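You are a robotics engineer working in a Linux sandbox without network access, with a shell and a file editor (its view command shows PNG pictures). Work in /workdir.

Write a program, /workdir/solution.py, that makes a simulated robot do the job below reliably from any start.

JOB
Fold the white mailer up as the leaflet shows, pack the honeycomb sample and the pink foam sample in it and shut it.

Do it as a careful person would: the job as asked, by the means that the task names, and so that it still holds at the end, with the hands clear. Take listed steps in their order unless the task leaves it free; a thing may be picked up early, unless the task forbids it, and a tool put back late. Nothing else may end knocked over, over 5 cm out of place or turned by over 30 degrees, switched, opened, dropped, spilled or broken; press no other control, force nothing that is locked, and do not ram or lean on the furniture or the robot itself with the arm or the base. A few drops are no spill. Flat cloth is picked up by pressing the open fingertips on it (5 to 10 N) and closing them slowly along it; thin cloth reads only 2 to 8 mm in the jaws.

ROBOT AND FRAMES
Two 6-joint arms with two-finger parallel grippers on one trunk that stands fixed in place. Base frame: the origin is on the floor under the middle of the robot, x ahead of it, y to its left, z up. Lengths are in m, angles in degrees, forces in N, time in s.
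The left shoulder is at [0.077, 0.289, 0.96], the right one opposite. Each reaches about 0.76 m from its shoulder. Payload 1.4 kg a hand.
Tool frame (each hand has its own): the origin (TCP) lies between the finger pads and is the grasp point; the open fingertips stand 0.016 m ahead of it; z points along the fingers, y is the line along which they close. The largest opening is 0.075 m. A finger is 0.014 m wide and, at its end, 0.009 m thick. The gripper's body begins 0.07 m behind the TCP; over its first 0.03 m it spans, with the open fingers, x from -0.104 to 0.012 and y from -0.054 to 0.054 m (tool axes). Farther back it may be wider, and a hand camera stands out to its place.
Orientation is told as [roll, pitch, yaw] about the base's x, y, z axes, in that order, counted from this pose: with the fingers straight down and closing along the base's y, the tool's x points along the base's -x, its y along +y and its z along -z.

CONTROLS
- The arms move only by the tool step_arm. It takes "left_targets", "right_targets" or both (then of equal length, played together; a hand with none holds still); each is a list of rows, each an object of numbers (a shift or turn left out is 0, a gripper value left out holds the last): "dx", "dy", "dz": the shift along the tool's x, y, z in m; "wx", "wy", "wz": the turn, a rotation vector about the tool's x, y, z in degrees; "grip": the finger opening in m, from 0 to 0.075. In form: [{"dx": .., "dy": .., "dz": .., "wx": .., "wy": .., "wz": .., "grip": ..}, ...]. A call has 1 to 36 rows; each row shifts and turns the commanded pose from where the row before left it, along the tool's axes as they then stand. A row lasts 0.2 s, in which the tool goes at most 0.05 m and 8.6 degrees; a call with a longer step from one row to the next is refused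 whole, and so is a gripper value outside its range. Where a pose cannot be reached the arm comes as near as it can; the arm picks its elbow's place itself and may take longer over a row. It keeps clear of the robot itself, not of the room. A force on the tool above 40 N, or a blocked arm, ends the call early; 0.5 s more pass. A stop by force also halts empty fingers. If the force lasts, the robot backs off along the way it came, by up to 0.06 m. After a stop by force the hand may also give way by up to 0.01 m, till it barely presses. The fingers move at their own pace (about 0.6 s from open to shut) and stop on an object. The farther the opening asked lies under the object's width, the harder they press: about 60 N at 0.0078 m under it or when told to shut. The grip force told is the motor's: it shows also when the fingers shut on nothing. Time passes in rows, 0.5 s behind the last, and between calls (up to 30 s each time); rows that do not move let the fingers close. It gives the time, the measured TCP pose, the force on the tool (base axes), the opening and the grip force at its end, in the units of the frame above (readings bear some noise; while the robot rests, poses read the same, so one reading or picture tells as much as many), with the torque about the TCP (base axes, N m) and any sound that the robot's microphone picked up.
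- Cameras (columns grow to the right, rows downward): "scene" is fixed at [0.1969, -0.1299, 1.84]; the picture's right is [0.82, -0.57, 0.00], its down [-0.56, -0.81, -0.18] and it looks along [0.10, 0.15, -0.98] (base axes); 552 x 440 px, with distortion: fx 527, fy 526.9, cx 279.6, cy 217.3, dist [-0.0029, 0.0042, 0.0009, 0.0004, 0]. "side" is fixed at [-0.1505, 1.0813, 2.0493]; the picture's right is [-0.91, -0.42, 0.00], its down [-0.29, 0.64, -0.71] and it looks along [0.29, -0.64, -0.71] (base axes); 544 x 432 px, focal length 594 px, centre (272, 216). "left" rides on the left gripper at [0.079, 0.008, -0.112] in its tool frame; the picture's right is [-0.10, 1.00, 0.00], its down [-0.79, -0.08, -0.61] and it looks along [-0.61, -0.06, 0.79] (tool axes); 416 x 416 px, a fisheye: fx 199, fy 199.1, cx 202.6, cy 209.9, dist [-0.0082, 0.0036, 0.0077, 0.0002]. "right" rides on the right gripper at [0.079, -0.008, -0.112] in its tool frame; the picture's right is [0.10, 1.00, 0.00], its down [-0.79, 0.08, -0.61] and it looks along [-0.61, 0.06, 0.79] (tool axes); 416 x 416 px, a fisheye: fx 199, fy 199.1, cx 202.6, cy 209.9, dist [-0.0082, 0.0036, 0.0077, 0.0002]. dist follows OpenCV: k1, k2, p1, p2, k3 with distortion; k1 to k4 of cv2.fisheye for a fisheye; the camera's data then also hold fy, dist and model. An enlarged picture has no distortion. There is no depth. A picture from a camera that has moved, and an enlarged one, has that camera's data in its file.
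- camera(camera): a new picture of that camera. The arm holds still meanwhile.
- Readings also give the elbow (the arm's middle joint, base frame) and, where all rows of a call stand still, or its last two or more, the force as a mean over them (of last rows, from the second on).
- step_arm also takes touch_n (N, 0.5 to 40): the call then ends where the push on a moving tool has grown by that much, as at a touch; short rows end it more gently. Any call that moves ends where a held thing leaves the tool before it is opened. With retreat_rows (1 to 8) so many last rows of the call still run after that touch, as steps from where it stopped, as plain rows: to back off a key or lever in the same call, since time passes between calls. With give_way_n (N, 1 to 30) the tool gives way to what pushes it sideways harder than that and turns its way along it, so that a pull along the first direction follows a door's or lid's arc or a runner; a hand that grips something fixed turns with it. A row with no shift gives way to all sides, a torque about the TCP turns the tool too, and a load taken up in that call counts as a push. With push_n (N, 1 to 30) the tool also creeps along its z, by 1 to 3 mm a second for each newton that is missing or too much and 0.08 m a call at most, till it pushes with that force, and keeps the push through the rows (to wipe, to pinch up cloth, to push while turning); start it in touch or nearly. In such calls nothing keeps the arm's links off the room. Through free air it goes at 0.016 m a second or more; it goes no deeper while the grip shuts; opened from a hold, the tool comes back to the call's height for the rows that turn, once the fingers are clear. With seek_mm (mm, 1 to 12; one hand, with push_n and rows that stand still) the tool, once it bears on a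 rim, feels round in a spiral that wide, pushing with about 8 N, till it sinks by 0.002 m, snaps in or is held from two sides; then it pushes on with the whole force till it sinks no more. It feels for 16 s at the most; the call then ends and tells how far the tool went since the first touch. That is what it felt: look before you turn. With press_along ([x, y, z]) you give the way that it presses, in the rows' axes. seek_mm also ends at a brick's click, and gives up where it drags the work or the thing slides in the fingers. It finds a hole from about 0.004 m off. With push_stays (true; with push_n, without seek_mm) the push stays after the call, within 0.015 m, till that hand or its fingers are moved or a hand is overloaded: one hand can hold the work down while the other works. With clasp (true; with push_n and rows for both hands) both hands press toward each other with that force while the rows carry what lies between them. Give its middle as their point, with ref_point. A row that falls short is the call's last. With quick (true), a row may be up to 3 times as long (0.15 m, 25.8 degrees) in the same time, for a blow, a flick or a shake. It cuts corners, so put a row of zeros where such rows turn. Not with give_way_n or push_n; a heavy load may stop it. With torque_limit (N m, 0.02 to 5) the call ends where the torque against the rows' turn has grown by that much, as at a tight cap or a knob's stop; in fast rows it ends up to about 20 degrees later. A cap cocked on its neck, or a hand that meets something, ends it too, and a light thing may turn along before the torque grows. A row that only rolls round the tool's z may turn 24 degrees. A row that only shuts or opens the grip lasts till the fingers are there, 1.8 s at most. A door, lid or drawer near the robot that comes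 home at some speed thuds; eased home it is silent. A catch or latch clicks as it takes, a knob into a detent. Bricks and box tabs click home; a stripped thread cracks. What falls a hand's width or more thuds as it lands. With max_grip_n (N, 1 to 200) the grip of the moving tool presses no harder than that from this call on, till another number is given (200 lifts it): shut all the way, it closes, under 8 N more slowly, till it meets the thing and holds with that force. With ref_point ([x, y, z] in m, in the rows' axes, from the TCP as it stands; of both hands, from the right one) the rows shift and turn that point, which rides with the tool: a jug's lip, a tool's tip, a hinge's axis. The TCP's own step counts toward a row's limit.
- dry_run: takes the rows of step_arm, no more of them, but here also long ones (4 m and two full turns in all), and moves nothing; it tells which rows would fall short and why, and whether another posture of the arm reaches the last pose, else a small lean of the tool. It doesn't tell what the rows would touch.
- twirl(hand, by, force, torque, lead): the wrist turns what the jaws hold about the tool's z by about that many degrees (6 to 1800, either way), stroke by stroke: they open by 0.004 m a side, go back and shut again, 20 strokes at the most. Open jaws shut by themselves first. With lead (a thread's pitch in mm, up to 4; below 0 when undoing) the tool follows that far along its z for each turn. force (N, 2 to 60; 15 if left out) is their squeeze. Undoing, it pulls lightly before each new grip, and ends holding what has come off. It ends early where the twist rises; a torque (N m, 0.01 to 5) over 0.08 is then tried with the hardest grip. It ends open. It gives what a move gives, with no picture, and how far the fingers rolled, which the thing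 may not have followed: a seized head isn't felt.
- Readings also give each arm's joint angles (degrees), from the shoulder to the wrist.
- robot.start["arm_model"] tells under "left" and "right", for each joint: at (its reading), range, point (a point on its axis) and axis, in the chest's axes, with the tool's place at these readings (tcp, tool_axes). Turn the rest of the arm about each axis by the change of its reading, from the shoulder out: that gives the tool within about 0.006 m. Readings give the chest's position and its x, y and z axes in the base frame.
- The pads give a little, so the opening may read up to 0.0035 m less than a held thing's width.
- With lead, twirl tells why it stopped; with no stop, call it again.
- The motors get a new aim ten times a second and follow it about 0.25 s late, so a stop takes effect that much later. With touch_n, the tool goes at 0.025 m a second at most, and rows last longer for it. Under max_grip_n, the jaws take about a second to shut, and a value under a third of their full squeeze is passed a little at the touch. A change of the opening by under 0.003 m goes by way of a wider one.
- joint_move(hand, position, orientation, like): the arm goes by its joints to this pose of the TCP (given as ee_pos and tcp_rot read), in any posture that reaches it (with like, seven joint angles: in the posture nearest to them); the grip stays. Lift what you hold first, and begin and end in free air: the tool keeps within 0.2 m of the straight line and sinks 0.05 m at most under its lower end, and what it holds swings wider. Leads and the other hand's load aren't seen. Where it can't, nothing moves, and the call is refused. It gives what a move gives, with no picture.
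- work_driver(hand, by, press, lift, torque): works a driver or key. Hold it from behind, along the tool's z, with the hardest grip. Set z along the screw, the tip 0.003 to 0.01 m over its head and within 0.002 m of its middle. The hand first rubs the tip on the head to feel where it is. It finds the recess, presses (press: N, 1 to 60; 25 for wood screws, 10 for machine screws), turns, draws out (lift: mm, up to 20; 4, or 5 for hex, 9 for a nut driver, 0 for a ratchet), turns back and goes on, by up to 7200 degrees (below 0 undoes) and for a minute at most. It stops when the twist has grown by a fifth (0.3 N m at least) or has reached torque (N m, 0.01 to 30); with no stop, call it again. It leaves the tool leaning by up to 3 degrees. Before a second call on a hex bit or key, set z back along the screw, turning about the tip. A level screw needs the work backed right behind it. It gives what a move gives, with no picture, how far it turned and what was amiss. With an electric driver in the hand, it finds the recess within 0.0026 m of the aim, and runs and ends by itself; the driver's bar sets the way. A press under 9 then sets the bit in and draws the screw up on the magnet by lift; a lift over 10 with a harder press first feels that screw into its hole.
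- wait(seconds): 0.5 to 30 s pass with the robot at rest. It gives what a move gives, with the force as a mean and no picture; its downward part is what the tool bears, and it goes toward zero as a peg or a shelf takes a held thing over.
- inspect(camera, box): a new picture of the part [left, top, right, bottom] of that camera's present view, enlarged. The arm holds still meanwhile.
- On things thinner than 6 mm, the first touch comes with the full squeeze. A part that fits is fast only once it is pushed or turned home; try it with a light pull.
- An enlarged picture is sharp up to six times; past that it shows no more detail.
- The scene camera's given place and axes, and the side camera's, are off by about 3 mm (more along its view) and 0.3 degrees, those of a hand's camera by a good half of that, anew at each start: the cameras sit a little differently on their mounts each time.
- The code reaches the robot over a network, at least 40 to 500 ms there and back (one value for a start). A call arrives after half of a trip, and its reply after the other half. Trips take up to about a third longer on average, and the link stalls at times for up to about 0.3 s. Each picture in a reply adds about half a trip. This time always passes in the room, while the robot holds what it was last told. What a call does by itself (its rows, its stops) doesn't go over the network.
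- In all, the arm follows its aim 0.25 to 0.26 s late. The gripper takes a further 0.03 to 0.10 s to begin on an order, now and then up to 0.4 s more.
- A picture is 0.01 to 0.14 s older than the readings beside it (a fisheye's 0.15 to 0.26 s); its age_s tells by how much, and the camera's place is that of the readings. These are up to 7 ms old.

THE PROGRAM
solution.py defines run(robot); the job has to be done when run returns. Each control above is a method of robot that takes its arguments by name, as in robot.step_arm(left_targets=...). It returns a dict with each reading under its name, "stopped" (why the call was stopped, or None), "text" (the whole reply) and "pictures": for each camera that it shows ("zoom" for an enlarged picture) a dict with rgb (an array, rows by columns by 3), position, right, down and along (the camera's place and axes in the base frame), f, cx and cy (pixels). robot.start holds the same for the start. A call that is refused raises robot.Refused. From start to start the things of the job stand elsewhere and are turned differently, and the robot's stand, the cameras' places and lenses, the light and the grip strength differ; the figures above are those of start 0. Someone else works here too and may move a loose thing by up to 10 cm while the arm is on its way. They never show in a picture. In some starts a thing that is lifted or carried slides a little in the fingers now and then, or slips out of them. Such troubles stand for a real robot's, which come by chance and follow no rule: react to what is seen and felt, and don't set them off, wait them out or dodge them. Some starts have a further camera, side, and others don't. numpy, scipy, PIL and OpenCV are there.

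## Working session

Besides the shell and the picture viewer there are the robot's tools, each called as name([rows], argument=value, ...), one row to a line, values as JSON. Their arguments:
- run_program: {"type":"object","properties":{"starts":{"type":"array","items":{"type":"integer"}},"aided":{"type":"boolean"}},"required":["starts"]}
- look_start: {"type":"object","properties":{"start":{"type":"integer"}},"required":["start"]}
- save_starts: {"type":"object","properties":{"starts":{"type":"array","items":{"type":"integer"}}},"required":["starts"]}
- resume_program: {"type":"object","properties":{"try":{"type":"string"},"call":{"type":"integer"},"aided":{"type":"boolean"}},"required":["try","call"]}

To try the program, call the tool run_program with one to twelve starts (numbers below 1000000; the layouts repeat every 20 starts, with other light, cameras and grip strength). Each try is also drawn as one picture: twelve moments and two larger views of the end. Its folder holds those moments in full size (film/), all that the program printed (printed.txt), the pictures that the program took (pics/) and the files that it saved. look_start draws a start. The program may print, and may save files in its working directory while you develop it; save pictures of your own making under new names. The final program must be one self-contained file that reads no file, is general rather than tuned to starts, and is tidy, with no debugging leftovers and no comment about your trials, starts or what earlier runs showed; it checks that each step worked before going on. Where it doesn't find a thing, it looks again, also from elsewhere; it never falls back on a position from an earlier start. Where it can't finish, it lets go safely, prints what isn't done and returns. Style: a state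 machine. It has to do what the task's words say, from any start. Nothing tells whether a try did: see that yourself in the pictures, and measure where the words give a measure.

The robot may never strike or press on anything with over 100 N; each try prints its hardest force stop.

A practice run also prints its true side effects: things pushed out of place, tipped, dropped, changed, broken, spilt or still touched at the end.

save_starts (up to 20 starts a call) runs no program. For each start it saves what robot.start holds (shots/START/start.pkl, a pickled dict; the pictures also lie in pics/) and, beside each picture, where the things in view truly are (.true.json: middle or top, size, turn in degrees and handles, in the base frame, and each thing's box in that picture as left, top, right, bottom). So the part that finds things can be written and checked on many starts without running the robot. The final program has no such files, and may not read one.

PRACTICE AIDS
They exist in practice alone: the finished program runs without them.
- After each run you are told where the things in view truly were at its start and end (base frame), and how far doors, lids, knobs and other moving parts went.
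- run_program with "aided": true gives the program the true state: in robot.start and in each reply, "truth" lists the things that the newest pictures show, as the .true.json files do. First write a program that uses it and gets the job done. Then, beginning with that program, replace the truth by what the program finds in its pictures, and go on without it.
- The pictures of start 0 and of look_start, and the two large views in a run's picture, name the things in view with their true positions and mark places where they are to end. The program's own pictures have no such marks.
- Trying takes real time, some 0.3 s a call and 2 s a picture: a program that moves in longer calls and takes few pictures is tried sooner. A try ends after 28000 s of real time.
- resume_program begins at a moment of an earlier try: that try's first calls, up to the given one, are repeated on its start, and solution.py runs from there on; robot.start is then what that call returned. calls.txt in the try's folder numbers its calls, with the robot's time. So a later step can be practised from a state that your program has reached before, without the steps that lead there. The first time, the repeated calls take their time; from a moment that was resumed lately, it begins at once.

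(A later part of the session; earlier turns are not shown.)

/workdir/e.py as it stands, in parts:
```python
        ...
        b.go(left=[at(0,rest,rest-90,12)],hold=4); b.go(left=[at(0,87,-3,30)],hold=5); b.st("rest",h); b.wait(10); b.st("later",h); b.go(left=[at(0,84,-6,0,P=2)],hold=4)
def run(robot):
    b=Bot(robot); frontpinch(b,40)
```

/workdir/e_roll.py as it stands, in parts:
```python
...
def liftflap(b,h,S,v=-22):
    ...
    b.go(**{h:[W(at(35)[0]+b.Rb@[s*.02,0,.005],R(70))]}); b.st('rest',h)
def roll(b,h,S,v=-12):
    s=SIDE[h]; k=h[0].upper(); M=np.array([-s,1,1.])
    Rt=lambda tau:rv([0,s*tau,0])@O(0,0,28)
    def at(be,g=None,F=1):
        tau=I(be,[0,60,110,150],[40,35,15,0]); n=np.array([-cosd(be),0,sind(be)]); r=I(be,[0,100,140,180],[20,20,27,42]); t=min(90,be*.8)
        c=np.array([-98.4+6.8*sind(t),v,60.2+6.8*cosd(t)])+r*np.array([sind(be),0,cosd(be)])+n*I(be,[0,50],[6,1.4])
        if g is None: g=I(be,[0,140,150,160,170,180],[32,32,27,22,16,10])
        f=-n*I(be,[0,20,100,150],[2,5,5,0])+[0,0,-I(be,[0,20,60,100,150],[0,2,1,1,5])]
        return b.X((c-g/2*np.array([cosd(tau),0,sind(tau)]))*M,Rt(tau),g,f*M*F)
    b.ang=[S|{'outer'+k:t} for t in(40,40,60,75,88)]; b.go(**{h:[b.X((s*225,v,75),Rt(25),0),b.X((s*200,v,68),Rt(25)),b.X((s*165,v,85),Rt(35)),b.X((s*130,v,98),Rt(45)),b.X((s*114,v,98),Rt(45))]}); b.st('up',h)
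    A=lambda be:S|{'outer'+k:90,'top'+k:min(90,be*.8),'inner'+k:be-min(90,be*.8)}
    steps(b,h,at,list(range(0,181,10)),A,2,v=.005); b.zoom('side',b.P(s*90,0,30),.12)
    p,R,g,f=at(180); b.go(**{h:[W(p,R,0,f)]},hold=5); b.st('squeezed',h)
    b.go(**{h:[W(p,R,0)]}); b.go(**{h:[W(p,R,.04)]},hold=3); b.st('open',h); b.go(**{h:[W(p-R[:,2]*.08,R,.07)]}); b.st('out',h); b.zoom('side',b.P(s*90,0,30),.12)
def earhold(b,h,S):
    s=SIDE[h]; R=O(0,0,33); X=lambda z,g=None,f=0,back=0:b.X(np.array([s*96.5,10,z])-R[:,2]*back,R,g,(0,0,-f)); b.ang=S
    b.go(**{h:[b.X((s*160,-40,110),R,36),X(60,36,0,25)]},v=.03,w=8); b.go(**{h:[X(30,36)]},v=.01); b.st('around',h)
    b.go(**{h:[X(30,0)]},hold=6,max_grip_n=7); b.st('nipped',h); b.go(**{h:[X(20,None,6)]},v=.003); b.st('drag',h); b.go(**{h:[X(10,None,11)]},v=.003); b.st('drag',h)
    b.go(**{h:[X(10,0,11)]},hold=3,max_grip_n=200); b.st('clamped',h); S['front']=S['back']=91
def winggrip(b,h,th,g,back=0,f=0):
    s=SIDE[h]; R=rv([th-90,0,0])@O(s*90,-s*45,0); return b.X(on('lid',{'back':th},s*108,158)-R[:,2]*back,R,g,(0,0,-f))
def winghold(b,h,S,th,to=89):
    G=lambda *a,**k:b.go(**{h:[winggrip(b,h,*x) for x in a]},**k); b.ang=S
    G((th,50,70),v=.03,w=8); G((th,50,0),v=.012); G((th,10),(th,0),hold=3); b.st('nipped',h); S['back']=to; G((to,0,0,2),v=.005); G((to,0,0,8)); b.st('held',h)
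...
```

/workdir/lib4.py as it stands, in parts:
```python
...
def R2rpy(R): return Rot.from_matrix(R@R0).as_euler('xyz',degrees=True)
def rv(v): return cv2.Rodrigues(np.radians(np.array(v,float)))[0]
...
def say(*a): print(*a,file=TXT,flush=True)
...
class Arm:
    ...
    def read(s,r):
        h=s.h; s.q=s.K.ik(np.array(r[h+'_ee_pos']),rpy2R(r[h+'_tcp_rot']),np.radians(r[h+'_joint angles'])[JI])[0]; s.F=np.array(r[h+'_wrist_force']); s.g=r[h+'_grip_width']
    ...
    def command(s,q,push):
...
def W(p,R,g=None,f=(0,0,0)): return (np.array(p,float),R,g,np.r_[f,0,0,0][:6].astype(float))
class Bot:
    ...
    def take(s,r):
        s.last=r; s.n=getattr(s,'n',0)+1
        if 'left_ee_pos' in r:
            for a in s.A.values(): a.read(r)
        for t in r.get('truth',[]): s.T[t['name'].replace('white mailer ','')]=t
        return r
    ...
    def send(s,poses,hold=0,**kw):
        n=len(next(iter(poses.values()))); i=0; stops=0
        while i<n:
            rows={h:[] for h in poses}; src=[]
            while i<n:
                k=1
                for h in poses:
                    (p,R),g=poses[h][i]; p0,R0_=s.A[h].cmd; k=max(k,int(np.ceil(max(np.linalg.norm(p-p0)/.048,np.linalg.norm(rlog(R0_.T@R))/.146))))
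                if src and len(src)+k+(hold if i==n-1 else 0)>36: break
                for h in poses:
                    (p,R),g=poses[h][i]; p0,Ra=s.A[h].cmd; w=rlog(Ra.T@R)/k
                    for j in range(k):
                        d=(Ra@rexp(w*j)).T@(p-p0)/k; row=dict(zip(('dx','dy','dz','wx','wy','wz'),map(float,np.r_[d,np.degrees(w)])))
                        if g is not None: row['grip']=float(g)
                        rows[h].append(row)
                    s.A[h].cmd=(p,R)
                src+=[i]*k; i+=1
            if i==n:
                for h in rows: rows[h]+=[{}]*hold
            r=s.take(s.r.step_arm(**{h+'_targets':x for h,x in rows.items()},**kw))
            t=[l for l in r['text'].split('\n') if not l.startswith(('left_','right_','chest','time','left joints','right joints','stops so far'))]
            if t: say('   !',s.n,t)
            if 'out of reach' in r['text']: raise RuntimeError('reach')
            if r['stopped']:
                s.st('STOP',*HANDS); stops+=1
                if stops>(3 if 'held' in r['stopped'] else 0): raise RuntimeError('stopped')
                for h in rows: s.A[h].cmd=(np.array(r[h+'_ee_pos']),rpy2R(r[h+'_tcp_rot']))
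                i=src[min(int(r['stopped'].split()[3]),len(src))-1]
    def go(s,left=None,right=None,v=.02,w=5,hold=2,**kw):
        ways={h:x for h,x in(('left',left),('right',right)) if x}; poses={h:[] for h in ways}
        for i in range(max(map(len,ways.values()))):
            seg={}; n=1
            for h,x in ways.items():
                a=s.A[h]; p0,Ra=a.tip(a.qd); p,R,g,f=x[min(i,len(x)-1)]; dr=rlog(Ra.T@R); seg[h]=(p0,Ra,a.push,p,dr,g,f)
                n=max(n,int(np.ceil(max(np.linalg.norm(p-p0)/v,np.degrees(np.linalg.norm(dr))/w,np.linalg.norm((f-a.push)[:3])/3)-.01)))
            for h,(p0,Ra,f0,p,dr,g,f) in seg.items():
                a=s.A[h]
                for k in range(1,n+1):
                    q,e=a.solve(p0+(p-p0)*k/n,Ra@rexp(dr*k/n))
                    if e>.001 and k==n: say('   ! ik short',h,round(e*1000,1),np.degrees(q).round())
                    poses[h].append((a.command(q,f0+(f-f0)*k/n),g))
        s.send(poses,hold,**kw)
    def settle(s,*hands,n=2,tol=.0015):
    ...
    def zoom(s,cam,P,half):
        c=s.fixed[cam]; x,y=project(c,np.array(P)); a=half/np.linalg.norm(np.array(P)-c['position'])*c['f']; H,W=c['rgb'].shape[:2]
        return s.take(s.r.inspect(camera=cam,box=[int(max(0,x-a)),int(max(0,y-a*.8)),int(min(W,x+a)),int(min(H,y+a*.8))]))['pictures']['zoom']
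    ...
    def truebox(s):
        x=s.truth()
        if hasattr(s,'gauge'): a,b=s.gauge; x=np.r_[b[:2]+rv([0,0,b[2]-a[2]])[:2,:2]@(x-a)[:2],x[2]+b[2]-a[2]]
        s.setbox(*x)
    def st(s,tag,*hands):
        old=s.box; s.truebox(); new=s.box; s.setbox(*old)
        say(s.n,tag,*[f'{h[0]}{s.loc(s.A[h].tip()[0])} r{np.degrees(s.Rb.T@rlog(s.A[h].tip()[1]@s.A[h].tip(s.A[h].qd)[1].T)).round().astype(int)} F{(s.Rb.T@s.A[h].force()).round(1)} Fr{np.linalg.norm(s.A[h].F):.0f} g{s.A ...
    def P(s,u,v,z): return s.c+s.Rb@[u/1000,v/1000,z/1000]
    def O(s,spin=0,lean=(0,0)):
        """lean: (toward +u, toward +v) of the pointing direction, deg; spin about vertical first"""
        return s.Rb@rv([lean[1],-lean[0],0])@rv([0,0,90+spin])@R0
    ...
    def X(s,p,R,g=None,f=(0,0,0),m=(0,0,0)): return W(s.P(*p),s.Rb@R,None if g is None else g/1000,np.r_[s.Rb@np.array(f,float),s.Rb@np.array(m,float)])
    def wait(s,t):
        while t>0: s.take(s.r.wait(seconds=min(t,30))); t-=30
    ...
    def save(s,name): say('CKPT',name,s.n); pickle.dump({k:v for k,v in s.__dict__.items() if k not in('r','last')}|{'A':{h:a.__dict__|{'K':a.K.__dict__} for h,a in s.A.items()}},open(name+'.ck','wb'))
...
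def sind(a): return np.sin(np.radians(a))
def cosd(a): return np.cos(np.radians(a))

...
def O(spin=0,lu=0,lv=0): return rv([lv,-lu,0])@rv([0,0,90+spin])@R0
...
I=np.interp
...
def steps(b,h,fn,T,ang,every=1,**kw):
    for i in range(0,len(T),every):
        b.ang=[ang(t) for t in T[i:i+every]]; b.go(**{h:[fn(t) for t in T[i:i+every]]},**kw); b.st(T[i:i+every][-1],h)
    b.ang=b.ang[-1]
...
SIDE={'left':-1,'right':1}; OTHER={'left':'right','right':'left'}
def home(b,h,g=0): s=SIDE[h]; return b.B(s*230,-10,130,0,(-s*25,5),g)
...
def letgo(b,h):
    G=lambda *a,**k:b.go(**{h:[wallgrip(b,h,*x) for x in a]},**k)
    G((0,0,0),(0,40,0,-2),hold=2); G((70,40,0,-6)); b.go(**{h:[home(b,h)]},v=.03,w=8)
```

```bash
cd /workdir; python - <<'E'
s=open('e_roll.py').read()
s=s[:s.index('def roll')]+'''def roll(b,h,S,v=-12):
    s=SIDE[h]; k=h[0].upper(); M=np.array([-s,1,1.])
    Rt=lambda tau:rv([0,s*tau,0])@O(0,0,28)
    def at(be,g=None,F=1):
        tau=I(be,[0,60,110,150],[40,35,15,0]); n=np.array([-cosd(be),0,sind(be)]); r=I(be,[0,100,140,180],[20,20,22,25]); t=min(90,be*.8)
        c=np.array([-98.4+6.8*sind(t),v,60.2+6.8*cosd(t)])+r*np.array([sind(be),0,cosd(be)])+n*I(be,[0,50],[6,1.4])
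        if g is None: g=I(be,[0,130,150,160,170,180],[32,32,22,18,14,10])
        f=-n*I(be,[0,20,100,150],[2,5,5,0])+[0,0,-I(be,[0,20,60,100,150],[0,2,1,1,5])]
        return b.X((c-g/2*np.array([cosd(tau),0,sind(tau)]))*M,Rt(tau),g,f*M*F)
    b.ang=[S|{'outer'+k:t} for t in(40,40,60,75,88)]; b.go(**{h:[b.X((s*225,v,75),Rt(25),0),b.X((s*200,v,68),Rt(25)),b.X((s*165,v,85),Rt(35)),b.X((s*130,v,98),Rt(45)),b.X((s*114,v,98),Rt(45))]}); b.st('up',h)
    A=lambda be:S|{'outer'+k:90,'top'+k:min(90,be*.8),'inner'+k:be-min(90,be*.8)}
    steps(b,h,at,list(range(0,111,10)),A,4,v=.005); b.wait(10); steps(b,h,at,list(range(120,181,10)),A,1,v=.005)
    p,R,g,f=at(180); b.go(**{h:[W(p,R,0,f)]},hold=5); b.st('squeezed',h)
    b.go(**{h:[W(p,R,0)]}); b.go(**{h:[W(p,R,.04)]},hold=3); b.st('open',h); S.update(A(180)); b.ang=S
def sidegrip(b,h,g,back=0,f=0):
    R=O(0,0,10); return b.X(np.array([SIDE[h]*95,-5,28])-R[:,2]*back,R,g,(0,0,-f))
'''+s[s.index('def winggrip'):s.index('def run')]+'''def run(robot):
    b=Bot(robot); S={'front':83,'back':80,'fearL':90,'fearR':85,'bearL':81,'bearR':83,'outerL':42}; b.ang=S; b.truebox()
    letgo(b,'right'); b.truebox(); b.st('free'); winghold(b,'right',S,79); b.truebox(); roll(b,'left',S)
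    b.go(right=[winggrip(b,'right',88,0),winggrip(b,'right',88,50)],hold=3); b.go(right=[winggrip(b,'right',86,50,70),home(b,'right')],v=.03,w=8); b.truebox(); b.st('free'); b.save('left')
    b.go(left=[sidegrip(b,'left',40),sidegrip(b,'left',0)],hold=4); b.go(left=[sidegrip(b,'left',0,0,8)]); b.truebox(); b.st('held','left')
    liftflap(b,'right',S); b.truebox(); roll(b,'right',S)
    b.go(left=[sidegrip(b,'left',0),sidegrip(b,'left',40)],hold=3); b.go(**{h:[sidegrip(b,h,40,70),home(b,h)] for h in HANDS}); b.truebox(); b.st('free'); b.zoom('side',b.P(0,0,60),.2); b.save('sides')
'''
open('e.py','w').write(s)
E
./dd 040 flap
```

```text
39 {'l': '125..125 21..21 92..92 9..9'} l.body/lid=-1@0 l.body/tuck=3@0 l.body/wingL=2@0 l.wrist/tuck=3@0 
39 {'l': '125..125 21..21 92..92 9..9'} l.body/lid=-1@0 l.body/tuck=3@0 l.body/wingL=2@0 l.wrist/tuck=3@0 
338 {'r': '79..81 45..51 89..89 30..30'} l.body/lid=-1@0 l.body/tuck=3@0 l.body/wingL=2@0 l.wrist/tuck=3@0 
338 {'r': '81..81 45..45 89..89 30..30'} l.body/lid=-1@0 l.body/tuck=3@0 l.body/wingL=2@0 l.wrist/tuck=3@0 
340 {'r': '81..81 44..44 89..89 30..30'} l.body/lid=-1@0 l.body/tuck=3@0 l.body/wingL=2@0 l.wrist/tuck=3@0 
341 {'r': '82..82 43..43 89..89 30..30'} l.body/lid=-1@0 l.body/tuck=3@0 l.body/wingL=2@0 l.wrist/tuck=3@0 
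329 {'r': '78..81 43..49 89..95 30..35'} l.body/lid=-1@0 l.body/tuck=3@0 l.body/wingL=2@0 l.wrist/tuck=3@0 
329 {'r': '65..81 46..52 96..106 36..46'} l.body/lid=-1@0 l.body/tuck=3@0 l.body/wingL=2@0 l.wrist/tuck=3@0 
12 {'r': '73..81 46..48 95..105 35..44'} l.body/lid=-1@0 l.body/tuck=3@0 l.body/wingL=2@0 l.wrist/tuck=3@0 
13 {'r': '101..101 29..29 103..103 35..35'} l.body/lid=-1@0 l.body/tuck=3@0 l.body/wingL=2@0 l.wrist/tuck=3@0 
23 {'r': '122..125 -23..-5 75..85 35..53'} l.body/lid=-1@0 l.body/tuck=3@0 l.body/wingL=2@0 l.wrist/tuck=3@0 
329 {'r': '115..120 -20..-16 80..83 51..51'} l.body/lid=-1@0 l.body/tuck=3@0 l.body/wingL=2@0 l.wrist/tuck=3@0 
329 {'r': '108..114 -15..-8 84..89 50..51'} l.body/lid=-1@0 l.body/tuck=3@0 l.body/wingL=2@0 l.wrist/tuck=3@0 
329 {'r': '93..105 -2..12 92..100 47..49'} l.body/lid=-1@0 l.body/tuck=3@0 l.body/wingL=2@0 l.wrist/tuck=3@0 
329 {'r': '89..89 17..17 103..103 47..47'} l.body/lid=-1@0 l.body/tuck=3@0 l.body/wingL=2@0 l.wrist/tuck=3@0 
329 {'r': '85..85 22..22 106..106 46..46'} l.body/lid=-1@0 l.body/tuck=3@0 l.body/wingL=2@0 l.wrist/tuck=3@0 
329 {'r': '81..81 27..27 108..108 46..46'} l.body/lid=-1@0 l.body/tuck=3@0 l.body/wingL=2@0 l.wrist/tuck=3@0 (58, 'wrist', 'wrist', 0)
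329 {'r': '75..75 32..32 111..111 46..46'} l.body/lid=-1@0 l.body/tuck=3@0 l.body/wingL=2@0 l.wrist/tuck=3@0 (48, 'wrist', 'wrist', 0)
329 {'r': '76..76 31..31 111..111 46..46'} l.body/lid=-1@0 l.body/tuck=3@0 l.body/wingL=2@0 l.wrist/tuck=3@0 (50, 'wrist', 'wrist', 0)
329 {'r': '77..77 31..31 111..111 46..46'} l.body/lid=-1@0 l.body/tuck=3@0 l.body/wingL=2@0 l.wrist/tuck=3@0 (52, 'wrist', 'wrist', 0)
329 {'r': '78..78 30..30 111..111 46..46'} l.body/lid=-1@0 l.body/tuck=3@0 l.body/wingL=2@0 l.wrist/tuck=3@0 (55, 'wrist', 'wrist', 0)
26 {'r': '78..78 30..30 111..111 46..46'} l.body/lid=-1@0 l.body/tuck=3@0 l.body/wingL=2@0 l.wrist/tuck=3@0 (55, 'wrist', 'wrist', 0)
27 {'r': '78..78 30..30 111..111 46..46'} l.body/lid=-1@0 l.body/tuck=3@0 l.body/wingL=2@0 l.wrist/tuck=3@0 (55, 'wrist', 'wrist', 0)
27 {'r': '78..78 30..30 111..111 46..46'} l.body/lid=-1@0 l.body/tuck=3@0 l.body/wingL=2@0 l.wrist/tuck=3@0 (55, 'wrist', 'wrist', 0)
41 {'l': '125..125 21..21 92..92 9..9'} l.body/lid=-1@0 l.body/tuck=3@0 l.body/wingL=2@0 l.wrist/tuck=3@0 (55, 'wrist', 'wrist', 0)
resume runs/040_start19 call 179
```

```bash
cd /workdir; sed -i 's/R=O(0,0,10); return b.X(np.array(\[SIDE\[h\]\*95,-5,28\])/R=O(0,0,28); return b.X(np.array([SIDE[h]*95,-8,30])/' e.py; ./dd 040 flap | cut -c1-150
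```

```text
39 {'l': '146..146 -5..-5 95..95 10..10'} l.body/lid=9@0 l.body/wingL=9@0 
329 {'r': '75..75 32..32 111..111 46..46'} (56, 'wrist', 'wrist', 0)
329 {'r': '76..76 31..31 111..111 46..46'} (57, 'wrist', 'wrist', 0)
329 {'r': '77..77 31..31 111..111 46..46'} (59, 'wrist', 'wrist', 0)
41 {'l': '146..146 -5..-5 95..95 10..10'} l.body/lid=9@1 l.body/wingL=9@1 
resume runs/040_start19 call 179
```

resume_program(try="040_start19", call=179, aided=true)

```text
start 19: the program crashed; ended at 604 s after 40 calls; force stops 0; side effects: mailer right dust is still touched; mailer left side is still touched; mailer left inner is still touched; picture: runs/045_start19/film.png
truly, at the start (base frame, m): white mailer middle [0.319, 0.122, 0.741], turned -91.0 degrees; honeycomb sample middle [0.42, -0.144, 0.749], turned 72.0 degrees; white mailer inside top [0.323, 0.122, 0.743], turned -91.0 degrees; pink foam sample middle [0.605, -0.082, 0.748], turned 38.0 degrees; white mailer front wall middle [0.238, 0.123, 0.741], turned to -0.0 degrees (shut 90.0, open 0.0); white mailer back wall middle [0.4, 0.121, 0.741], turned to -0.0 degrees (shut 90.0, open 0.0); white mailer left outer wall middle [0.32, 0.25, 0.741], turned to -0.0 degrees (shut 90.0, open 0.0); white mailer left front ear middle [0.241, 0.24, 0.741], turned to -0.0 degrees (shut 90.0, open 0.0); white mailer right outer wall middle [0.318, -0.006, 0.741], turned to -0.0 degrees (shut 90.0, open 0.0); white mailer left back ear middle [0.4, 0.238, 0.741], turned to 0.0 degrees (shut 90.0, open 0.0); white mailer right front ear middle [0.238, 0.005, 0.741], turned to -0.0 degrees (shut 90.0, open 0.0); white mailer left wall top middle [0.321, 0.283, 0.741], turned to -0.0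 degrees (shut 90.0, open 0.0); white mailer right back ear middle [0.397, 0.004, 0.741], turned to 0.0 degrees (shut 90.0, open 0.0); white mailer right wall top middle [0.317, -0.039, 0.741], turned to -0.0 degrees (shut 90.0, open 0.0); white mailer lid middle [0.48, 0.12, 0.741], turned to -0.0 degrees (shut 90.0, open 0.0); white mailer left inner wall middle [0.321, 0.315, 0.741], turned to -0.0 degrees (shut 90.0, open 0.0)
truly, at the end (base frame, m): white mailer middle [0.395, 0.215, 0.747], turned -77.0 degrees; honeycomb sample middle [0.42, -0.144, 0.749], turned 72.0 degrees; white mailer inside top [0.399, 0.216, 0.749], turned -77.0 degrees; pink foam sample middle [0.605, -0.082, 0.748], turned 38.0 degrees; white mailer left front ear middle [0.343, 0.302, 0.772], turned to 90.0 degrees (shut 90.0, open 0.0); white mailer left inner wall middle [0.375, 0.306, 0.775], turned to 111.8 degrees (shut 90.0, open 0.0); white mailer left outer wall middle [0.374, 0.312, 0.771], turned to 90.4 degrees (shut 90.0, open 0.0); white mailer left wall top middle [0.374, 0.31, 0.802], turned to 68.2 degrees (shut 90.0, open 0.0); white mailer right wall top middle [0.431, 0.058, 0.756], turned to 0.1 degrees (shut 90.0, open 0.0); white mailer right inner wall middle [0.438, 0.027, 0.758], turned to -0.2 degrees (shut 90.0, open 0.0); white mailer right outer wall middle [0.423, 0.09, 0.755], turned to -0.0 degrees (shut 90.0, open 0.0); white mailer left back ear middle [0.405, 0.316, 0.772], turned to 90.0 degrees (shut 90.0, open 0.0); white mailer right front ear middle [0.384, 0.115, 0.783], turned to 85.5 degrees (shut 90.0, open 0.0); white mailer right back ear middle [0.447, 0.129, 0.783], turned to 84.1 degrees (shut 90.0, open 0.0); white mailer front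 wall middle [0.341, 0.204, 0.776], turned to 82.9 degrees (shut 90.0, open 0.0); white mailer right lid wing middle [0.475, 0.128, 0.862], turned to 8.4 degrees (shut 90.0, open 0.0)
truly, parts that move: white mailer front wall turns from 90 (shut) to 0 (open) degrees: -0 at the start, -0 to 90.7 on the way, 82.9 at the end; white mailer back wall turns from 90 (shut) to 0 (open) degrees: -0 at the start, -0 to 85.8 on the way, 85 at the end; white mailer left outer wall turns from 90 (shut) to 0 (open) degrees: -0 at the start, -0 to 90.4 on the way, 90.4 at the end; white mailer left front ear turns from 90 (shut) to 0 (open) degrees: -0 at the start, -0 to 90.1 on the way, 90 at the end; white mailer right outer wall turns from 90 (shut) to 0 (open) degrees: -0 at the start, -0 to 0.6 on the way, -0 at the end; white mailer left back ear turns from 90 (shut) to 0 (open) degrees: 0 at the start, 0 to 90.1 on the way, 90 at the end; white mailer right front ear turns from 90 (shut) to 0 (open) degrees: -0 at the start, -0 to 85.7 on the way, 85.5 at the end; white mailer left wall top turns from 90 (shut) to 0 (open) degrees: -0 at the start, -0 to 97.1 on the way, 68.2 at the end
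Traceback (most recent call last):
  File "solution.py", line 404, in run
    liftflap(b,'right',S); b.truebox(); roll(b,'right',S)
    ~~~~~~~~^^^^^^^^^^^^^
  File "solution.py", line 373, in liftflap
    c=engage(b,h,b.P(*edge(0)+[s*7,0,-1]),R(0),d(0),n=4,see=False); off=c-b.P(*edge(0))
  File "solution.py", line 345, in engage
    c,Rc=a.tip(); b.go(**{h:[W(c+d*.002,R,None,n*d-3.5*UP)]},v=.002); e=a.tip()[0]; b.st('slide',h)
                  ~~~~^^^^^^^^^^^^^^^^^^^^^^^^^^^^^^^^^^^^^^^^^^^^^^
  File "solution.py", line 194, in go
    s.send(poses,hold,**kw)
    ~~~~~~^^^^^^^^^^^^^^^^^
  File "solution.py", line 175, in send
    if 'out of reach' in r['text']: raise RuntimeError('reach')
                                    ^^^^^^^^^^^^^^^^^^^^^^^^^^^
RuntimeError: reach
```

```bash
cd /workdir; ./lg 'fear|bear'
```

```text
184 free front=83 back=79 outerL=42 | box [0. 0.] 0.0 
187 nipped r[107.4 70.9 101.5] F[-0.7 0.1 -1.1] Fr5 g2.0 front=83 back=79 outerL=42 | box [-1.1 -2.6] -1.0 
189 held r[111.7 49.3 101.1] F[0.1 -0.1 7.5] Fr9 g2.0 front=83 back=79 outerL=41 lid=2 | box [0.3 -9.2] -2.3 
190 up l[-118.1 -14. 92.2] F[-0.8 -0.3 -1.5] Fr4 g0.1 front=83 back=79 outerL=81 topL=2 lid=2 innerL=2 | box [0.7 1.3] 1.0 1
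191 30 l[-89.1 -25.1 75.4] F[-2.8 -1.3 5.1] Fr5 g32.0 front=83 back=79 outerL=90 topL=28 lid=2 innerL=13 wingR=3 | box [4.7 -4.8] 4.4 
192 70 l[-82.2 -24.2 60.5] F[-0.4 -0.6 4.7] Fr4 g32.2 front=83 back=79 outerL=90 topL=67 lid=2 innerL=12 wingR=3 | box [4.7 -4.8] 4.3 
193 110 l[-84.2 -22.6 47. ] F[1.7 -1.1 6.4] Fr4 g32.2 front=83 back=86 outerL=90 topL=90 lid=2 innerL=31 wingR=3 | box [4.6 -3.6] 4.6 
195 120 l[-88.1 -23. 44. ] F[1.6 -0.7 5.2] Fr3 g32.1 front=85 back=86 outerL=88 topL=96 lid=2 innerL=39 wingR=3 | box [4.3 -3.6] 4.7 
196 130 l[-88.3 -22.1 39.4] F[2.1 0.4 1.9] Fr4 g32.1 front=85 back=86 outerL=88 topL=97 lid=2 innerL=46 wingR=3 | box [4.2 -3.6] 4.7 
197 140 l[-86.5 -21.8 37.6] F[1.9 0.1 2.2] Fr3 g27.5 front=86 back=86 outerL=89 topL=97 lid=2 innerL=49 wingR=2 | box [3.4 -3.5] 4.1 
198 150 l[-87.7 -22.1 36. ] F[0.8 0.2 2.2] Fr4 g22.5 front=86 back=86 outerL=89 topL=97 lid=2 innerL=59 wingR=2 | box [3.4 -3.4] 4.0 
 ! 199 ['stopped in row 3 (left hand): the held thing left the tool; ']
199 STOP l[-88.3 -21.5 36.4] F[1. -1.9 7. ] Fr1 g31.6 r[107.9 62.6 103.2] F[-0.4 0. 6.9] Fr1 g2.0 front=84 back=86 outerL=88 topL=88 lid=2 innerL=62 wingR=2 | box [3.4 -3.4] 4.0 
200 160 l[-89.7 -23.8 30.7] F[0.9 1.5 -1.5] Fr3 g19.1 front=84 back=86 outerL=89 topL=90 lid=2 innerL=73 | box [2.6 -3.3] 3.4 
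201 170 l[-91.1 -23.7 30.8] F[1. 0. 2.] Fr11 g15.0 front=83 back=86 outerL=90 topL=76 lid=2 innerL=92 | box [2.7 -3.3] 3.4 
 ! 202 ['stopped in row 3 (left hand): the held thing left the tool; ']
202 STOP l[-94.7 -21.3 31.3] F[0.5 -0.7 4.4] Fr1 g23.7 r[108. 59.8 103.5] F[-0. -0.4 7.5] Fr1 g2.0 front=83 back=85 outerL=89 topL=72 lid=2 innerL=93 | box [0.9 -4.3] 1.8 
203 180 l[-95.7 -28.7 24.4] F[0.6 2. -4. ] Fr4 g10.3 front=83 back=85 outerL=90 topL=70 lid=2 innerL=108 | box [0.7 -4.6] 1.8 
204 squeezed l[-97. -28.5 24.2] F[0.2 2.3 -4.7] Fr3 g8.2 front=83 back=85 outerL=90 topL=70 innerL=110 | box [0.1 -5.5] 0.9 
206 open l[-96.7 -24.8 25.7] F[0.2 2.7 -9.9] Fr1 g40.6 front=83 back=85 outerL=90 topL=70 innerL=109 | box [0. -5.2] 1.0 
208 free front=83 back=85 outerL=90 topL=70 innerL=109 | box [0. 0.] 0.0 
CKPT left 208
210 held l[-97.5 -22. 26.2] F[-0.2 -0.1 6.9] Fr10 g8.3 front=83 back=85 outerL=90 topL=66 innerL=113 | box [0. 0.] 0.0 1
215 hover r[222.9 -28.5 10. ] F[-1.9 1.1 8.1] Fr5 g0.0 front=83 back=85 outerL=90 topL=66 innerL=114 | box [0.2 -0.1] -0.2 1
216 down r[206.3 -5.3 10.1] F[-2. 0.2 10.2] Fr1 g0.0 front=83 back=85 outerL=90 topL=66 innerL=114 | box [0.2 -0. ] -0.2 
217 slide r[166.7 17.1 30.9] F[1.5 0.4 11.6] Fr9 g0.0 front=83 back=85 outerL=90 topL=67 innerL=113 | box [-1.8 2.8] 1.5 1
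218 slide r[149. 33. 45.4] F[3.5 0.9 11.6] Fr13 g0.0 front=83 back=85 outerL=90 topL=68 innerL=112 wingR=3 | box [-8.6 12.3] 6.9 3
 ! ik short right 11.9 [43. 75. 24. 76. 89. 36.]
 ! 219 ["right hand out of reach, approached as far as the arm can: row 8 (row 8: the arm can't take that pose from this posture; short by 0.003 m and 0.0 degrees)"]
```

```bash
cd /workdir
python - <<'E'
s=open('lib4.py').read()
s=s.replace("if g is not None: row['grip']=float(g)","if g is not None and g!=getattr(s.A[h],'order',None): row['grip']=s.A[h].order=float(g)")
old=s[s.index("                for h in rows: s.A[h].cmd=(np.array(r[h+'_ee_pos'])"):s.index("    def go(s,left")]
new="""                i=src[min(int(r['stopped'].split()[3]),len(src))-1]
                for h in HANDS:
                    a=s.A[h]; a.order=None
                    if h in rows: a.cmd=poses[h][max(i-1,0)][0]
                    r=s.take(s.r.joint_move(hand=h,position=list(map(float,a.cmd[0])),orientation=list(map(float,R2rpy(a.cmd[1]))))); say('   jm',h,r['stopped'],r['time'])
                s.st('again',*HANDS)
"""
s=s.replace(old,new); open('lib4.py','w').write(s)
s=open('e.py').read()
s=s.replace("""b.st('open',h); S.update(A(180)); b.ang=S
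""","""b.st('open',h); S.update(A(180)); b.ang=S
    b.go(**{h:[W(p-R[:,2]*.06,R)]}); b.truebox(); b.st('out',h); X=lambda z,f=0:b.X((s*93,-5,z),O(0,0,20),0,(0,0,-f))
    b.go(**{h:[X(80)]},hold=3); b.go(**{h:[X(68)]},v=.004); b.settle(h); b.st('over',h)
    for f in(0,4,8,14): b.go(**{h:[X(63,f)]},v=.003); b.st(f,h)
    b.go(**{h:[X(63),X(85)]}); b.st('pressed',h)
""").replace("b.go(left=[sidegrip(b,'left',40),sidegrip(b,'left',0)],hold=4)","b.go(left=[sidegrip(b,'left',40,50)],hold=3); b.go(left=[sidegrip(b,'left',40),sidegrip(b,'left',0)],hold=4)").replace("[0,2,1,1,5])]","[0,2,1,1,6])]")
open('e.py','w').write(s)
E
./dd 040 flap | cut -c1-150
```

```text
29 {'l': '132..132 21..21 93..93 10..10'} l.body/tuck=0@0 
29 {'l': '133..133 17..17 93..93 10..10'} l.body/tuck=0@0 
30 {'l': '134..134 16..16 93..93 10..10'} l.body/tuck=0@0 
30 {'l': '134..134 16..16 93..93 10..10'} l.body/tuck=0@0 
30 {'l': '134..134 16..16 93..93 10..10'} l.body/tuck=0@0 
30 {'l': '134..134 16..16 93..93 10..10'} l.body/tuck=0@0 
31 {'l': '131..134 16..22 93..93 10..10'} l.body/tuck=-1@1 
42 {'r': '69..69 33..33 51..51 -50..-50'} l.body/tuck=-1@0 
42 {'r': '64..92 40..48 48..68 -56..24'} l.body/tuck=-1@0 
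43 {'l': '146..146 -5..-5 95..95 10..10'} l.body/lid=9@0 l.body/wingL=9@0 
333 {'r': '75..75 32..32 111..111 46..46'} (56, 'wrist', 'wrist', 0)
333 {'r': '76..76 31..31 111..111 46..46'} (57, 'wrist', 'wrist', 0)
333 {'r': '77..77 31..31 111..111 46..46'} (59, 'wrist', 'wrist', 0)
28 {'r': '79..79 38..38 111..111 49..49'} (58, 'wrist', 'wrist', 0)
29 {'r': '59..59 50..50 104..104 45..45'} r.body/tuck=0@0 
29 {'r': '60..60 48..48 104..104 45..45'} r.body/tuck=0@0 
30 {'r': '61..61 47..47 104..104 45..45'} r.body/tuck=0@0 
30 {'r': '61..61 47..47 104..104 45..45'} r.body/tuck=0@0 
30 {'r': '61..61 47..47 104..104 45..45'} r.body/tuck=0@0 
30 {'r': '61..61 47..47 104..104 45..45'} r.body/tuck=0@0 
31 {'r': '58..61 47..51 104..104 45..45'} r.body/tuck=-1@1 
45 {'l': '146..146 -5..-5 95..95 10..10'} r.body/tuck=-1@0 l.body/lid=9@1 l.body/wingL=9@1 
resume runs/040_start19 call 179
```

resume_program(try="040_start19", call=179, aided=true)

```text
start 19: the program ran to its end; ended at 682 s after 86 calls; force stops 0; side effects: none; picture: runs/046_start19/film.png
truly, at the start (base frame, m): white mailer middle [0.319, 0.122, 0.741], turned -91.0 degrees; honeycomb sample middle [0.42, -0.144, 0.749], turned 72.0 degrees; white mailer inside top [0.323, 0.122, 0.743], turned -91.0 degrees; pink foam sample middle [0.605, -0.082, 0.748], turned 38.0 degrees; white mailer front wall middle [0.238, 0.123, 0.741], turned to -0.0 degrees (shut 90.0, open 0.0); white mailer back wall middle [0.4, 0.121, 0.741], turned to -0.0 degrees (shut 90.0, open 0.0); white mailer left outer wall middle [0.32, 0.25, 0.741], turned to -0.0 degrees (shut 90.0, open 0.0); white mailer left front ear middle [0.241, 0.24, 0.741], turned to -0.0 degrees (shut 90.0, open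 0.0); white mailer right outer wall middle [0.318, -0.006, 0.741], turned to -0.0 degrees (shut 90.0, open 0.0); white mailer left back ear middle [0.4, 0.238, 0.741], turned to 0.0 degrees (shut 90.0, open 0.0); white mailer right front ear middle [0.238, 0.005, 0.741], turned to -0.0 degrees (shut 90.0, open 0.0); white mailer left wall top middle [0.321, 0.283, 0.741], turned to -0.0 degrees (shut 90.0, open 0.0); white mailer right back ear middle [0.397, 0.004, 0.741], turned to 0.0 degrees (shut 90.0, open 0.0); white mailer right wall top middle [0.317, -0.039, 0.741], turned to -0.0 degrees (shut 90.0, open 0.0); white mailer lid middle [0.48, 0.12, 0.741], turned to -0.0 degrees (shut 90.0, open 0.0); white mailer left inner wall middle [0.321, 0.315, 0.741], turned to -0.0 degrees (shut 90.0, open 0.0)
truly, at the end (base frame, m): white mailer middle [0.346, 0.199, 0.741], turned -93.0 degrees; honeycomb sample middle [0.42, -0.144, 0.749], turned 72.0 degrees; white mailer inside top [0.35, 0.198, 0.743], turned -93.0 degrees; pink foam sample middle [0.605, -0.082, 0.748], turned 38.0 degrees; white mailer right lid wing middle [0.408, 0.086, 0.849], turned to -1.3 degrees (shut 90.0, open 0.0); white mailer right inner wall middle [0.339, 0.077, 0.821], turned to 4.1 degrees (shut 90.0, open 0.0); white mailer left wall top middle [0.354, 0.333, 0.791], turned to 53.0 degrees (shut 90.0, open 0.0); white mailer right wall top middle [0.338, 0.065, 0.791], turned to 57.1 degrees (shut 90.0, open 0.0); white mailer left inner wall middle [0.352, 0.304, 0.801], turned to 62.6 degrees (shut 90.0, open 0.0); white mailer left lid wing middle [0.42, 0.303, 0.849], turned to 1.2 degrees (shut 90.0, open 0.0); white mailer left outer wall middle [0.353, 0.315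, 0.765], turned to 51.5 degrees (shut 90.0, open 0.0); white mailer right outer wall middle [0.339, 0.082, 0.765], turned to 51.5 degrees (shut 90.0, open 0.0); white mailer left front ear middle [0.319, 0.297, 0.772], turned to 86.6 degrees (shut 90.0, open 0.0); white mailer right back ear middle [0.374, 0.1, 0.773], turned to 84.4 degrees (shut 90.0, open 0.0); white mailer left back ear middle [0.386, 0.295, 0.773], turned to 80.5 degrees (shut 90.0, open 0.0); white mailer right front ear middle [0.308, 0.104, 0.772], turned to 85.7 degrees (shut 90.0, open 0.0)
truly, parts that move: white mailer front wall turns from 90 (shut) to 0 (open) degrees: -0 at the start, -0 to 90.7 on the way, 83.9 at the end; white mailer back wall turns from 90 (shut) to 0 (open) degrees: -0 at the start, -0 to 85.7 on the way, 84.8 at the end; white mailer left outer wall turns from 90 (shut) to 0 (open) degrees: -0 at the start, -0 to 90.4 on the way, 51.5 at the end; white mailer left front ear turns from 90 (shut) to 0 (open) degrees: -0 at the start, -0 to 90.1 on the way, 86.6 at the end; white mailer right outer wall turns from 90 (shut) to 0 (open) degrees: -0 at the start, -0 to 91.2 on the way, 51.5 at the end; white mailer left back ear turns from 90 (shut) to 0 (open) degrees: 0 at the start, 0 to 90.1 on the way, 80.5 at the end; white mailer right front ear turns from 90 (shut) to 0 (open) degrees: -0 at the start, -0 to 98.4 on the way, 85.7 at the end; white mailer left wall top turns from 90 (shut) to 0 (open) degrees: -0 at the start, -0 to 96.8 on the way, 53 at the end
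```

```bash
cd /workdir; ./lg 'fear|bear|lid|wing' | tail -n +5
```

```text
191 30 l[-88.1 -26.4 74.7] F[-1.6 -0.5 3.6] Fr4 g32.2 front=83 back=79 outerL=90 topL=30 innerL=13 | box [4.8 -5.1] 4.7 
192 70 l[-82.3 -25.5 60.1] F[-1.2 -1.3 5.7] Fr4 g32.5 front=83 back=79 outerL=90 topL=68 innerL=12 | box [4.7 -5.2] 4.7 
193 110 l[-84.6 -23.8 45.9] F[2.2 -0.3 4.3] Fr4 g32.5 front=83 back=86 outerL=90 topL=90 innerL=34 | box [4.6 -4. ] 5.1 
195 120 l[-88.7 -24.2 42.4] F[1.6 -0.6 5. ] Fr3 g32.4 front=85 back=86 outerL=88 topL=96 innerL=42 | box [4.2 -3.9] 5.0 
196 130 l[-89.7 -24.9 38.2] F[2. 0.5 2.1] Fr5 g32.4 front=85 back=86 outerL=89 topL=97 innerL=51 | box [4.1 -4. ] 5.0 
197 140 l[-86.5 -25. 36.1] F[2. 0.6 1.4] Fr4 g27.6 front=85 back=86 outerL=89 topL=97 innerL=52 | box [3.6 -4. ] 4.3 
198 150 l[-87.3 -25.3 34. ] F[1. 0.4 2.1] Fr4 g22.5 front=86 back=86 outerL=89 topL=97 innerL=60 | box [2.8 -3.4] 4.1 
 ! 199 ['stopped in row 3 (left hand): the held thing left the tool; ']
199 STOP l[-88.4 -24.4 34.5] F[1. -1.7 7.1] Fr2 g31.2 r[108.2 62.4 101.1] F[-1. 0.4 6.2] Fr2 g1.8 front=84 back=86 outerL=88 topL=85 innerL=66 | box [2.7 -3.4] 4.0 
 jm left None 560.5
 jm right None 561.9
201 again l[-90.7 -28.5 27.7] F[0.8 1.2 -1.3] Fr6 g19.2 r[108.5 60.8 99. ] F[-1.3 0.3 5.5] Fr4 g1.8 front=83 back=85 outerL=89 topL=88 innerL=76 | box [1.3 -4.1] 3.0 
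202 160 l[-90.7 -28.5 27.7] F[0.8 1.2 -1.3] Fr6 g18.7 front=83 back=85 outerL=89 topL=88 innerL=77 | box [1.3 -4.1] 3.0 
203 170 l[-92.2 -28.6 27.6] F[0.9 -0.2 2.1] Fr10 g14.6 front=83 back=85 outerL=90 topL=74 innerL=96 | box [1.5 -4.1] 3.1 
 ! 204 ['stopped in row 3 (left hand): the held thing left the tool; ']
204 STOP l[-95.4 -27. 28. ] F[0.6 -0.8 4.3] Fr1 g13.0 r[108.1 60.2 101. ] F[-0.9 0.1 6.4] Fr1 g1.8 front=83 back=85 outerL=90 topL=70 innerL=107 | box [0.4 -4.2] 2.2 
 jm left None 566.2
 jm right None 567.5
206 again l[-96.8 -33.5 22.7] F[0.3 1.6 -3.2] Fr2 g13.0 r[109. 58.3 98.9] F[-0.8 -0.1 6.1] Fr6 g1.8 front=83 back=85 outerL=90 topL=70 innerL=108 | box [-0.6 -5.1] 1.7 
207 180 l[-97.1 -34.4 21.3] F[0.3 2. -4.9] Fr2 g10.1 front=83 back=85 outerL=90 topL=70 innerL=109 | box [-0.7 -5.1] 1.2 
208 squeezed l[-97.8 -34.2 21.4] F[0.1 2.1 -5.1] Fr2 g8.6 front=83 back=85 outerL=90 topL=70 innerL=110 | box [-0.9 -5.5] 1.0 
210 open l[-97.2 -28.5 23. ] F[0.2 3. -12.3] Fr2 g40.4 front=83 back=85 outerL=90 topL=70 innerL=109 | box [-0.7 -5.3] 1.0 
211 out l[-95. -32.1 89.3] F[-0. 0.1 0.1] Fr2 g40.4 front=83 back=85 outerL=90 topL=70 innerL=109 | box [0. 0.] 0.0 
215 over l[-94.6 -4.9 67.4] F[-0.3 -0. -0.3] Fr3 g0.0 front=83 back=85 outerL=90 topL=70 innerL=108 | box [-0.7 0.9] -0.5 
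216 0 l[-94.5 -4. 65.4] F[-0.3 -0.7 2.5] Fr4 g0.0 front=83 back=85 outerL=90 topL=70 innerL=108 | box [-0.5 0.8] -0.6 
217 4 l[-94.7 -4.4 64.6] F[-0.3 -0.5 5.6] Fr9 g0.0 front=83 back=85 outerL=90 topL=70 innerL=108 | box [-0.5 0.8] -0.6 
218 8 l[-94.6 -5. 64.1] F[-0.3 -0.3 8.9] Fr13 g0.0 front=83 back=85 outerL=90 topL=70 innerL=107 | box [-0.5 0.7] -0.6 
219 14 l[-94.3 -5.6 63.2] F[-0.2 -0. 14. ] Fr20 g0.0 front=83 back=85 outerL=90 topL=71 innerL=107 | box [-0.5 0.7] -0.6 
220 pressed l[-94.6 -3.7 85.6] F[-0.3 0.3 -0.4] Fr2 g0.0 front=83 back=85 outerL=90 topL=70 innerL=107 | box [-0.7 1. ] -0.7 
222 free front=83 back=85 outerL=90 topL=70 innerL=107 | box [0. 0.] 0.0 
CKPT left 222
225 held l[-97.3 -13.3 27.3] F[-0. -0. 7.1] Fr6 g8.4 front=83 back=85 outerL=90 topL=70 innerL=110 | box [0. 0.] 0.0 
229 hover r[233.8 -22.7 4.6] F[0. -0.1 0.2] Fr2 g0.4 front=83 back=85 outerL=90 topL=69 innerL=111 | box [-0. -0.1] -0.0 
230 down r[234.3 -23.4 -1.8] F[-0.2 -0. 3. ] Fr7 g0.4 front=83 back=85 outerL=90 topL=69 innerL=111 | box [-0. -0.1] -0.0 
231 slide r[232.4 -23.1 -1.7] F[4. 0.1 3.6] Fr10 g0.4 front=83 back=85 outerL=90 topL=69 innerL=111 | box [-0. -0.1] -0.0 
232 slide r[227.5 -23.2 -1. ] F[3.7 -0.2 4.2] Fr7 g0.4 front=83 back=85 outerL=90 topL=69 innerL=111 | box [-0. -0.1] -0.0 
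233 slide r[227.1 -23.4 -1. ] F[4.1 0.2 3.9] Fr8 g0.4 front=83 back=85 outerL=90 topL=69 innerL=111 | box [-0.2 -0.1] -0.0 
234 35 r[188.5 -22.1 74.5] F[2.1 0.5 -1.3] Fr2 g0.4 front=83 back=85 outerL=90 outerR=16 topL=69 topR=36 innerL=111 innerR=15 | box [-0. -0.2] -0.2 
235 85 r[105.8 -25.2 112.7] F[0.5 1.1 0.2] Fr6 g0.4 front=83 back=85 outerL=90 outerR=65 topL=69 topR=40 innerL=111 innerR=11 | box [-0.2 -0.4] -0.2 
237 rest r[217.8 -23.9 82.5] F[0. 0.2 -0.7] Fr3 g0.4 front=83 back=85 outerL=90 outerR=28 topL=69 topR=19 innerL=111 | box [-0.3 -0.3] -0.2 
238 up r[120.3 -13.3 92.3] F[2.5 -0.9 0.8] Fr5 g0.4 front=83 back=85 outerL=90 outerR=68 topL=69 topR=30 innerL=111 innerR=5 | box [0. 0.2] -0.1 
239 30 r[90.5 -15.5 79.1] F[1.8 -0.1 3.8] Fr5 g32.2 front=83 back=85 outerL=90 outerR=89 topL=69 topR=37 innerL=111 innerR=8 | box [0.1 0.4] -0.0 
240 70 r[84.6 -16.2 70.1] F[4.6 -2.7 9.8] Fr13 g32.2 front=83 back=85 outerL=90 outerR=91 topL=69 topR=50 innerL=111 innerR=10 | box [0. 0.3] -0.1 
241 110 r[84.6 -14.7 64.9] F[1.7 -3.2 12. ] Fr14 g31.9 front=83 back=85 outerL=90 outerR=91 topL=69 topR=67 innerL=111 innerR=10 | box [0. 0.2] 0.0 
243 120 r[84.7 -14.3 64.1] F[0.9 -2.9 11.5] Fr15 g31.9 front=83 back=85 outerL=90 outerR=90 topL=69 topR=72 innerL=111 innerR=10 | box [-0. 0.4] 0.0 
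244 130 r[84.6 -14.1 63.2] F[1. -3.2 12.1] Fr14 g31.9 front=83 back=85 outerL=90 outerR=90 topL=69 topR=76 innerL=111 innerR=10 | box [0. 0.4] 0.0 
245 140 r[86. -13.5 61.9] F[1.9 -3.4 13.1] Fr15 g27.1 front=83 back=85 outerL=90 outerR=90 topL=69 topR=82 innerL=111 innerR=9 | box [-0. 0.4] 0.0 
246 150 r[87. -13.2 61. ] F[1.7 -2.6 12.1] Fr16 g22.3 front=83 back=85 outerL=90 outerR=90 topL=69 topR=85 innerL=111 innerR=12 | box [-0. 0.4] 0.0 
247 160 r[88.9 -12.1 60.5] F[2.4 -3.1 13.7] Fr18 g18.5 front=83 back=85 outerL=90 outerR=90 topL=69 topR=87 innerL=111 innerR=11 | box [-0. 0.4] 0.0 
248 170 r[90.2 -11.4 61.6] F[2.8 -3.7 14.9] Fr14 g15.0 front=83 back=85 outerL=90 outerR=90 topL=69 topR=89 innerL=112 innerR=12 | box [-0.1 0.6] 0.1 
249 180 r[91.7 -10.9 61.5] F[2.6 -3.5 14.8] Fr15 g11.8 front=84 back=85 outerL=90 outerR=90 topL=69 topR=90 innerL=112 innerR=12 | box [-0.1 0.7] 0.2 
250 squeezed r[91.1 -9.5 63. ] F[2.4 -3.1 14. ] Fr14 g0.3 front=84 back=85 outerL=90 outerR=90 topL=69 topR=90 innerL=112 innerR=3 | box [-0.5 0.8] 0.2 
252 open r[86.5 -7.7 65. ] F[1.8 -2.7 7.7] Fr5 g40.0 front=84 back=85 outerL=90 outerR=78 topL=68 topR=92 innerL=112 innerR=8 | box [-0.7 0.9] 0.2 
253 out r[92.5 -35.1 91.7] F[-0.1 0.7 0.6] Fr2 g40.2 front=84 back=85 outerL=90 outerR=72 topL=68 topR=74 innerL=112 innerR=7 | box [0. 0.] 0.0 
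257 over r[91.4 -2.3 67.1] F[-0.3 0.4 1. ] Fr6 g0.0 front=84 back=85 outerL=90 outerR=56 topL=68 topR=99 innerL=112 innerR=10 | box [-0. -0.] -0.0 
258 0 r[89.6 -2. 66.7] F[-0.3 0.3 0.4] Fr5 g0.0 front=84 back=85 outerL=90 outerR=58 topL=68 topR=99 innerL=112 innerR=10 | box [0. 0.] 0.0 
259 4 r[88.2 -2.6 65.1] F[-0.8 0.6 3.2] Fr9 g0.0 front=84 back=85 outerL=90 outerR=59 topL=68 topR=98 innerL=112 innerR=11 | box [0.1 0. ] 0.0 
260 8 r[88.2 -3.4 63.9] F[-0.9 0.5 6.7] Fr10 g0.0 front=84 back=85 outerL=90 outerR=59 topL=68 topR=98 innerL=112 innerR=11 | box [0.1 0. ] 0.0 
261 14 r[87.8 -5. 61.6] F[-1. 0.5 12.2] Fr15 g0.0 front=84 back=85 outerL=90 outerR=60 topL=68 topR=97 innerL=112 innerR=12 | box [0.1 0. ] 0.0 
262 pressed r[91.6 -5.1 83.3] F[-0.4 0.2 -0.8] Fr1 g0.0 front=84 back=85 outerL=90 outerR=62 topL=68 topR=82 innerL=112 innerR=8 | box [0.2 0.1] 0.0 
264 free front=84 back=85 outerL=52 outerR=52 topL=53 topR=57 innerL=63 innerR=4 | box [0. 0.] 0.0 
CKPT sides 265
```

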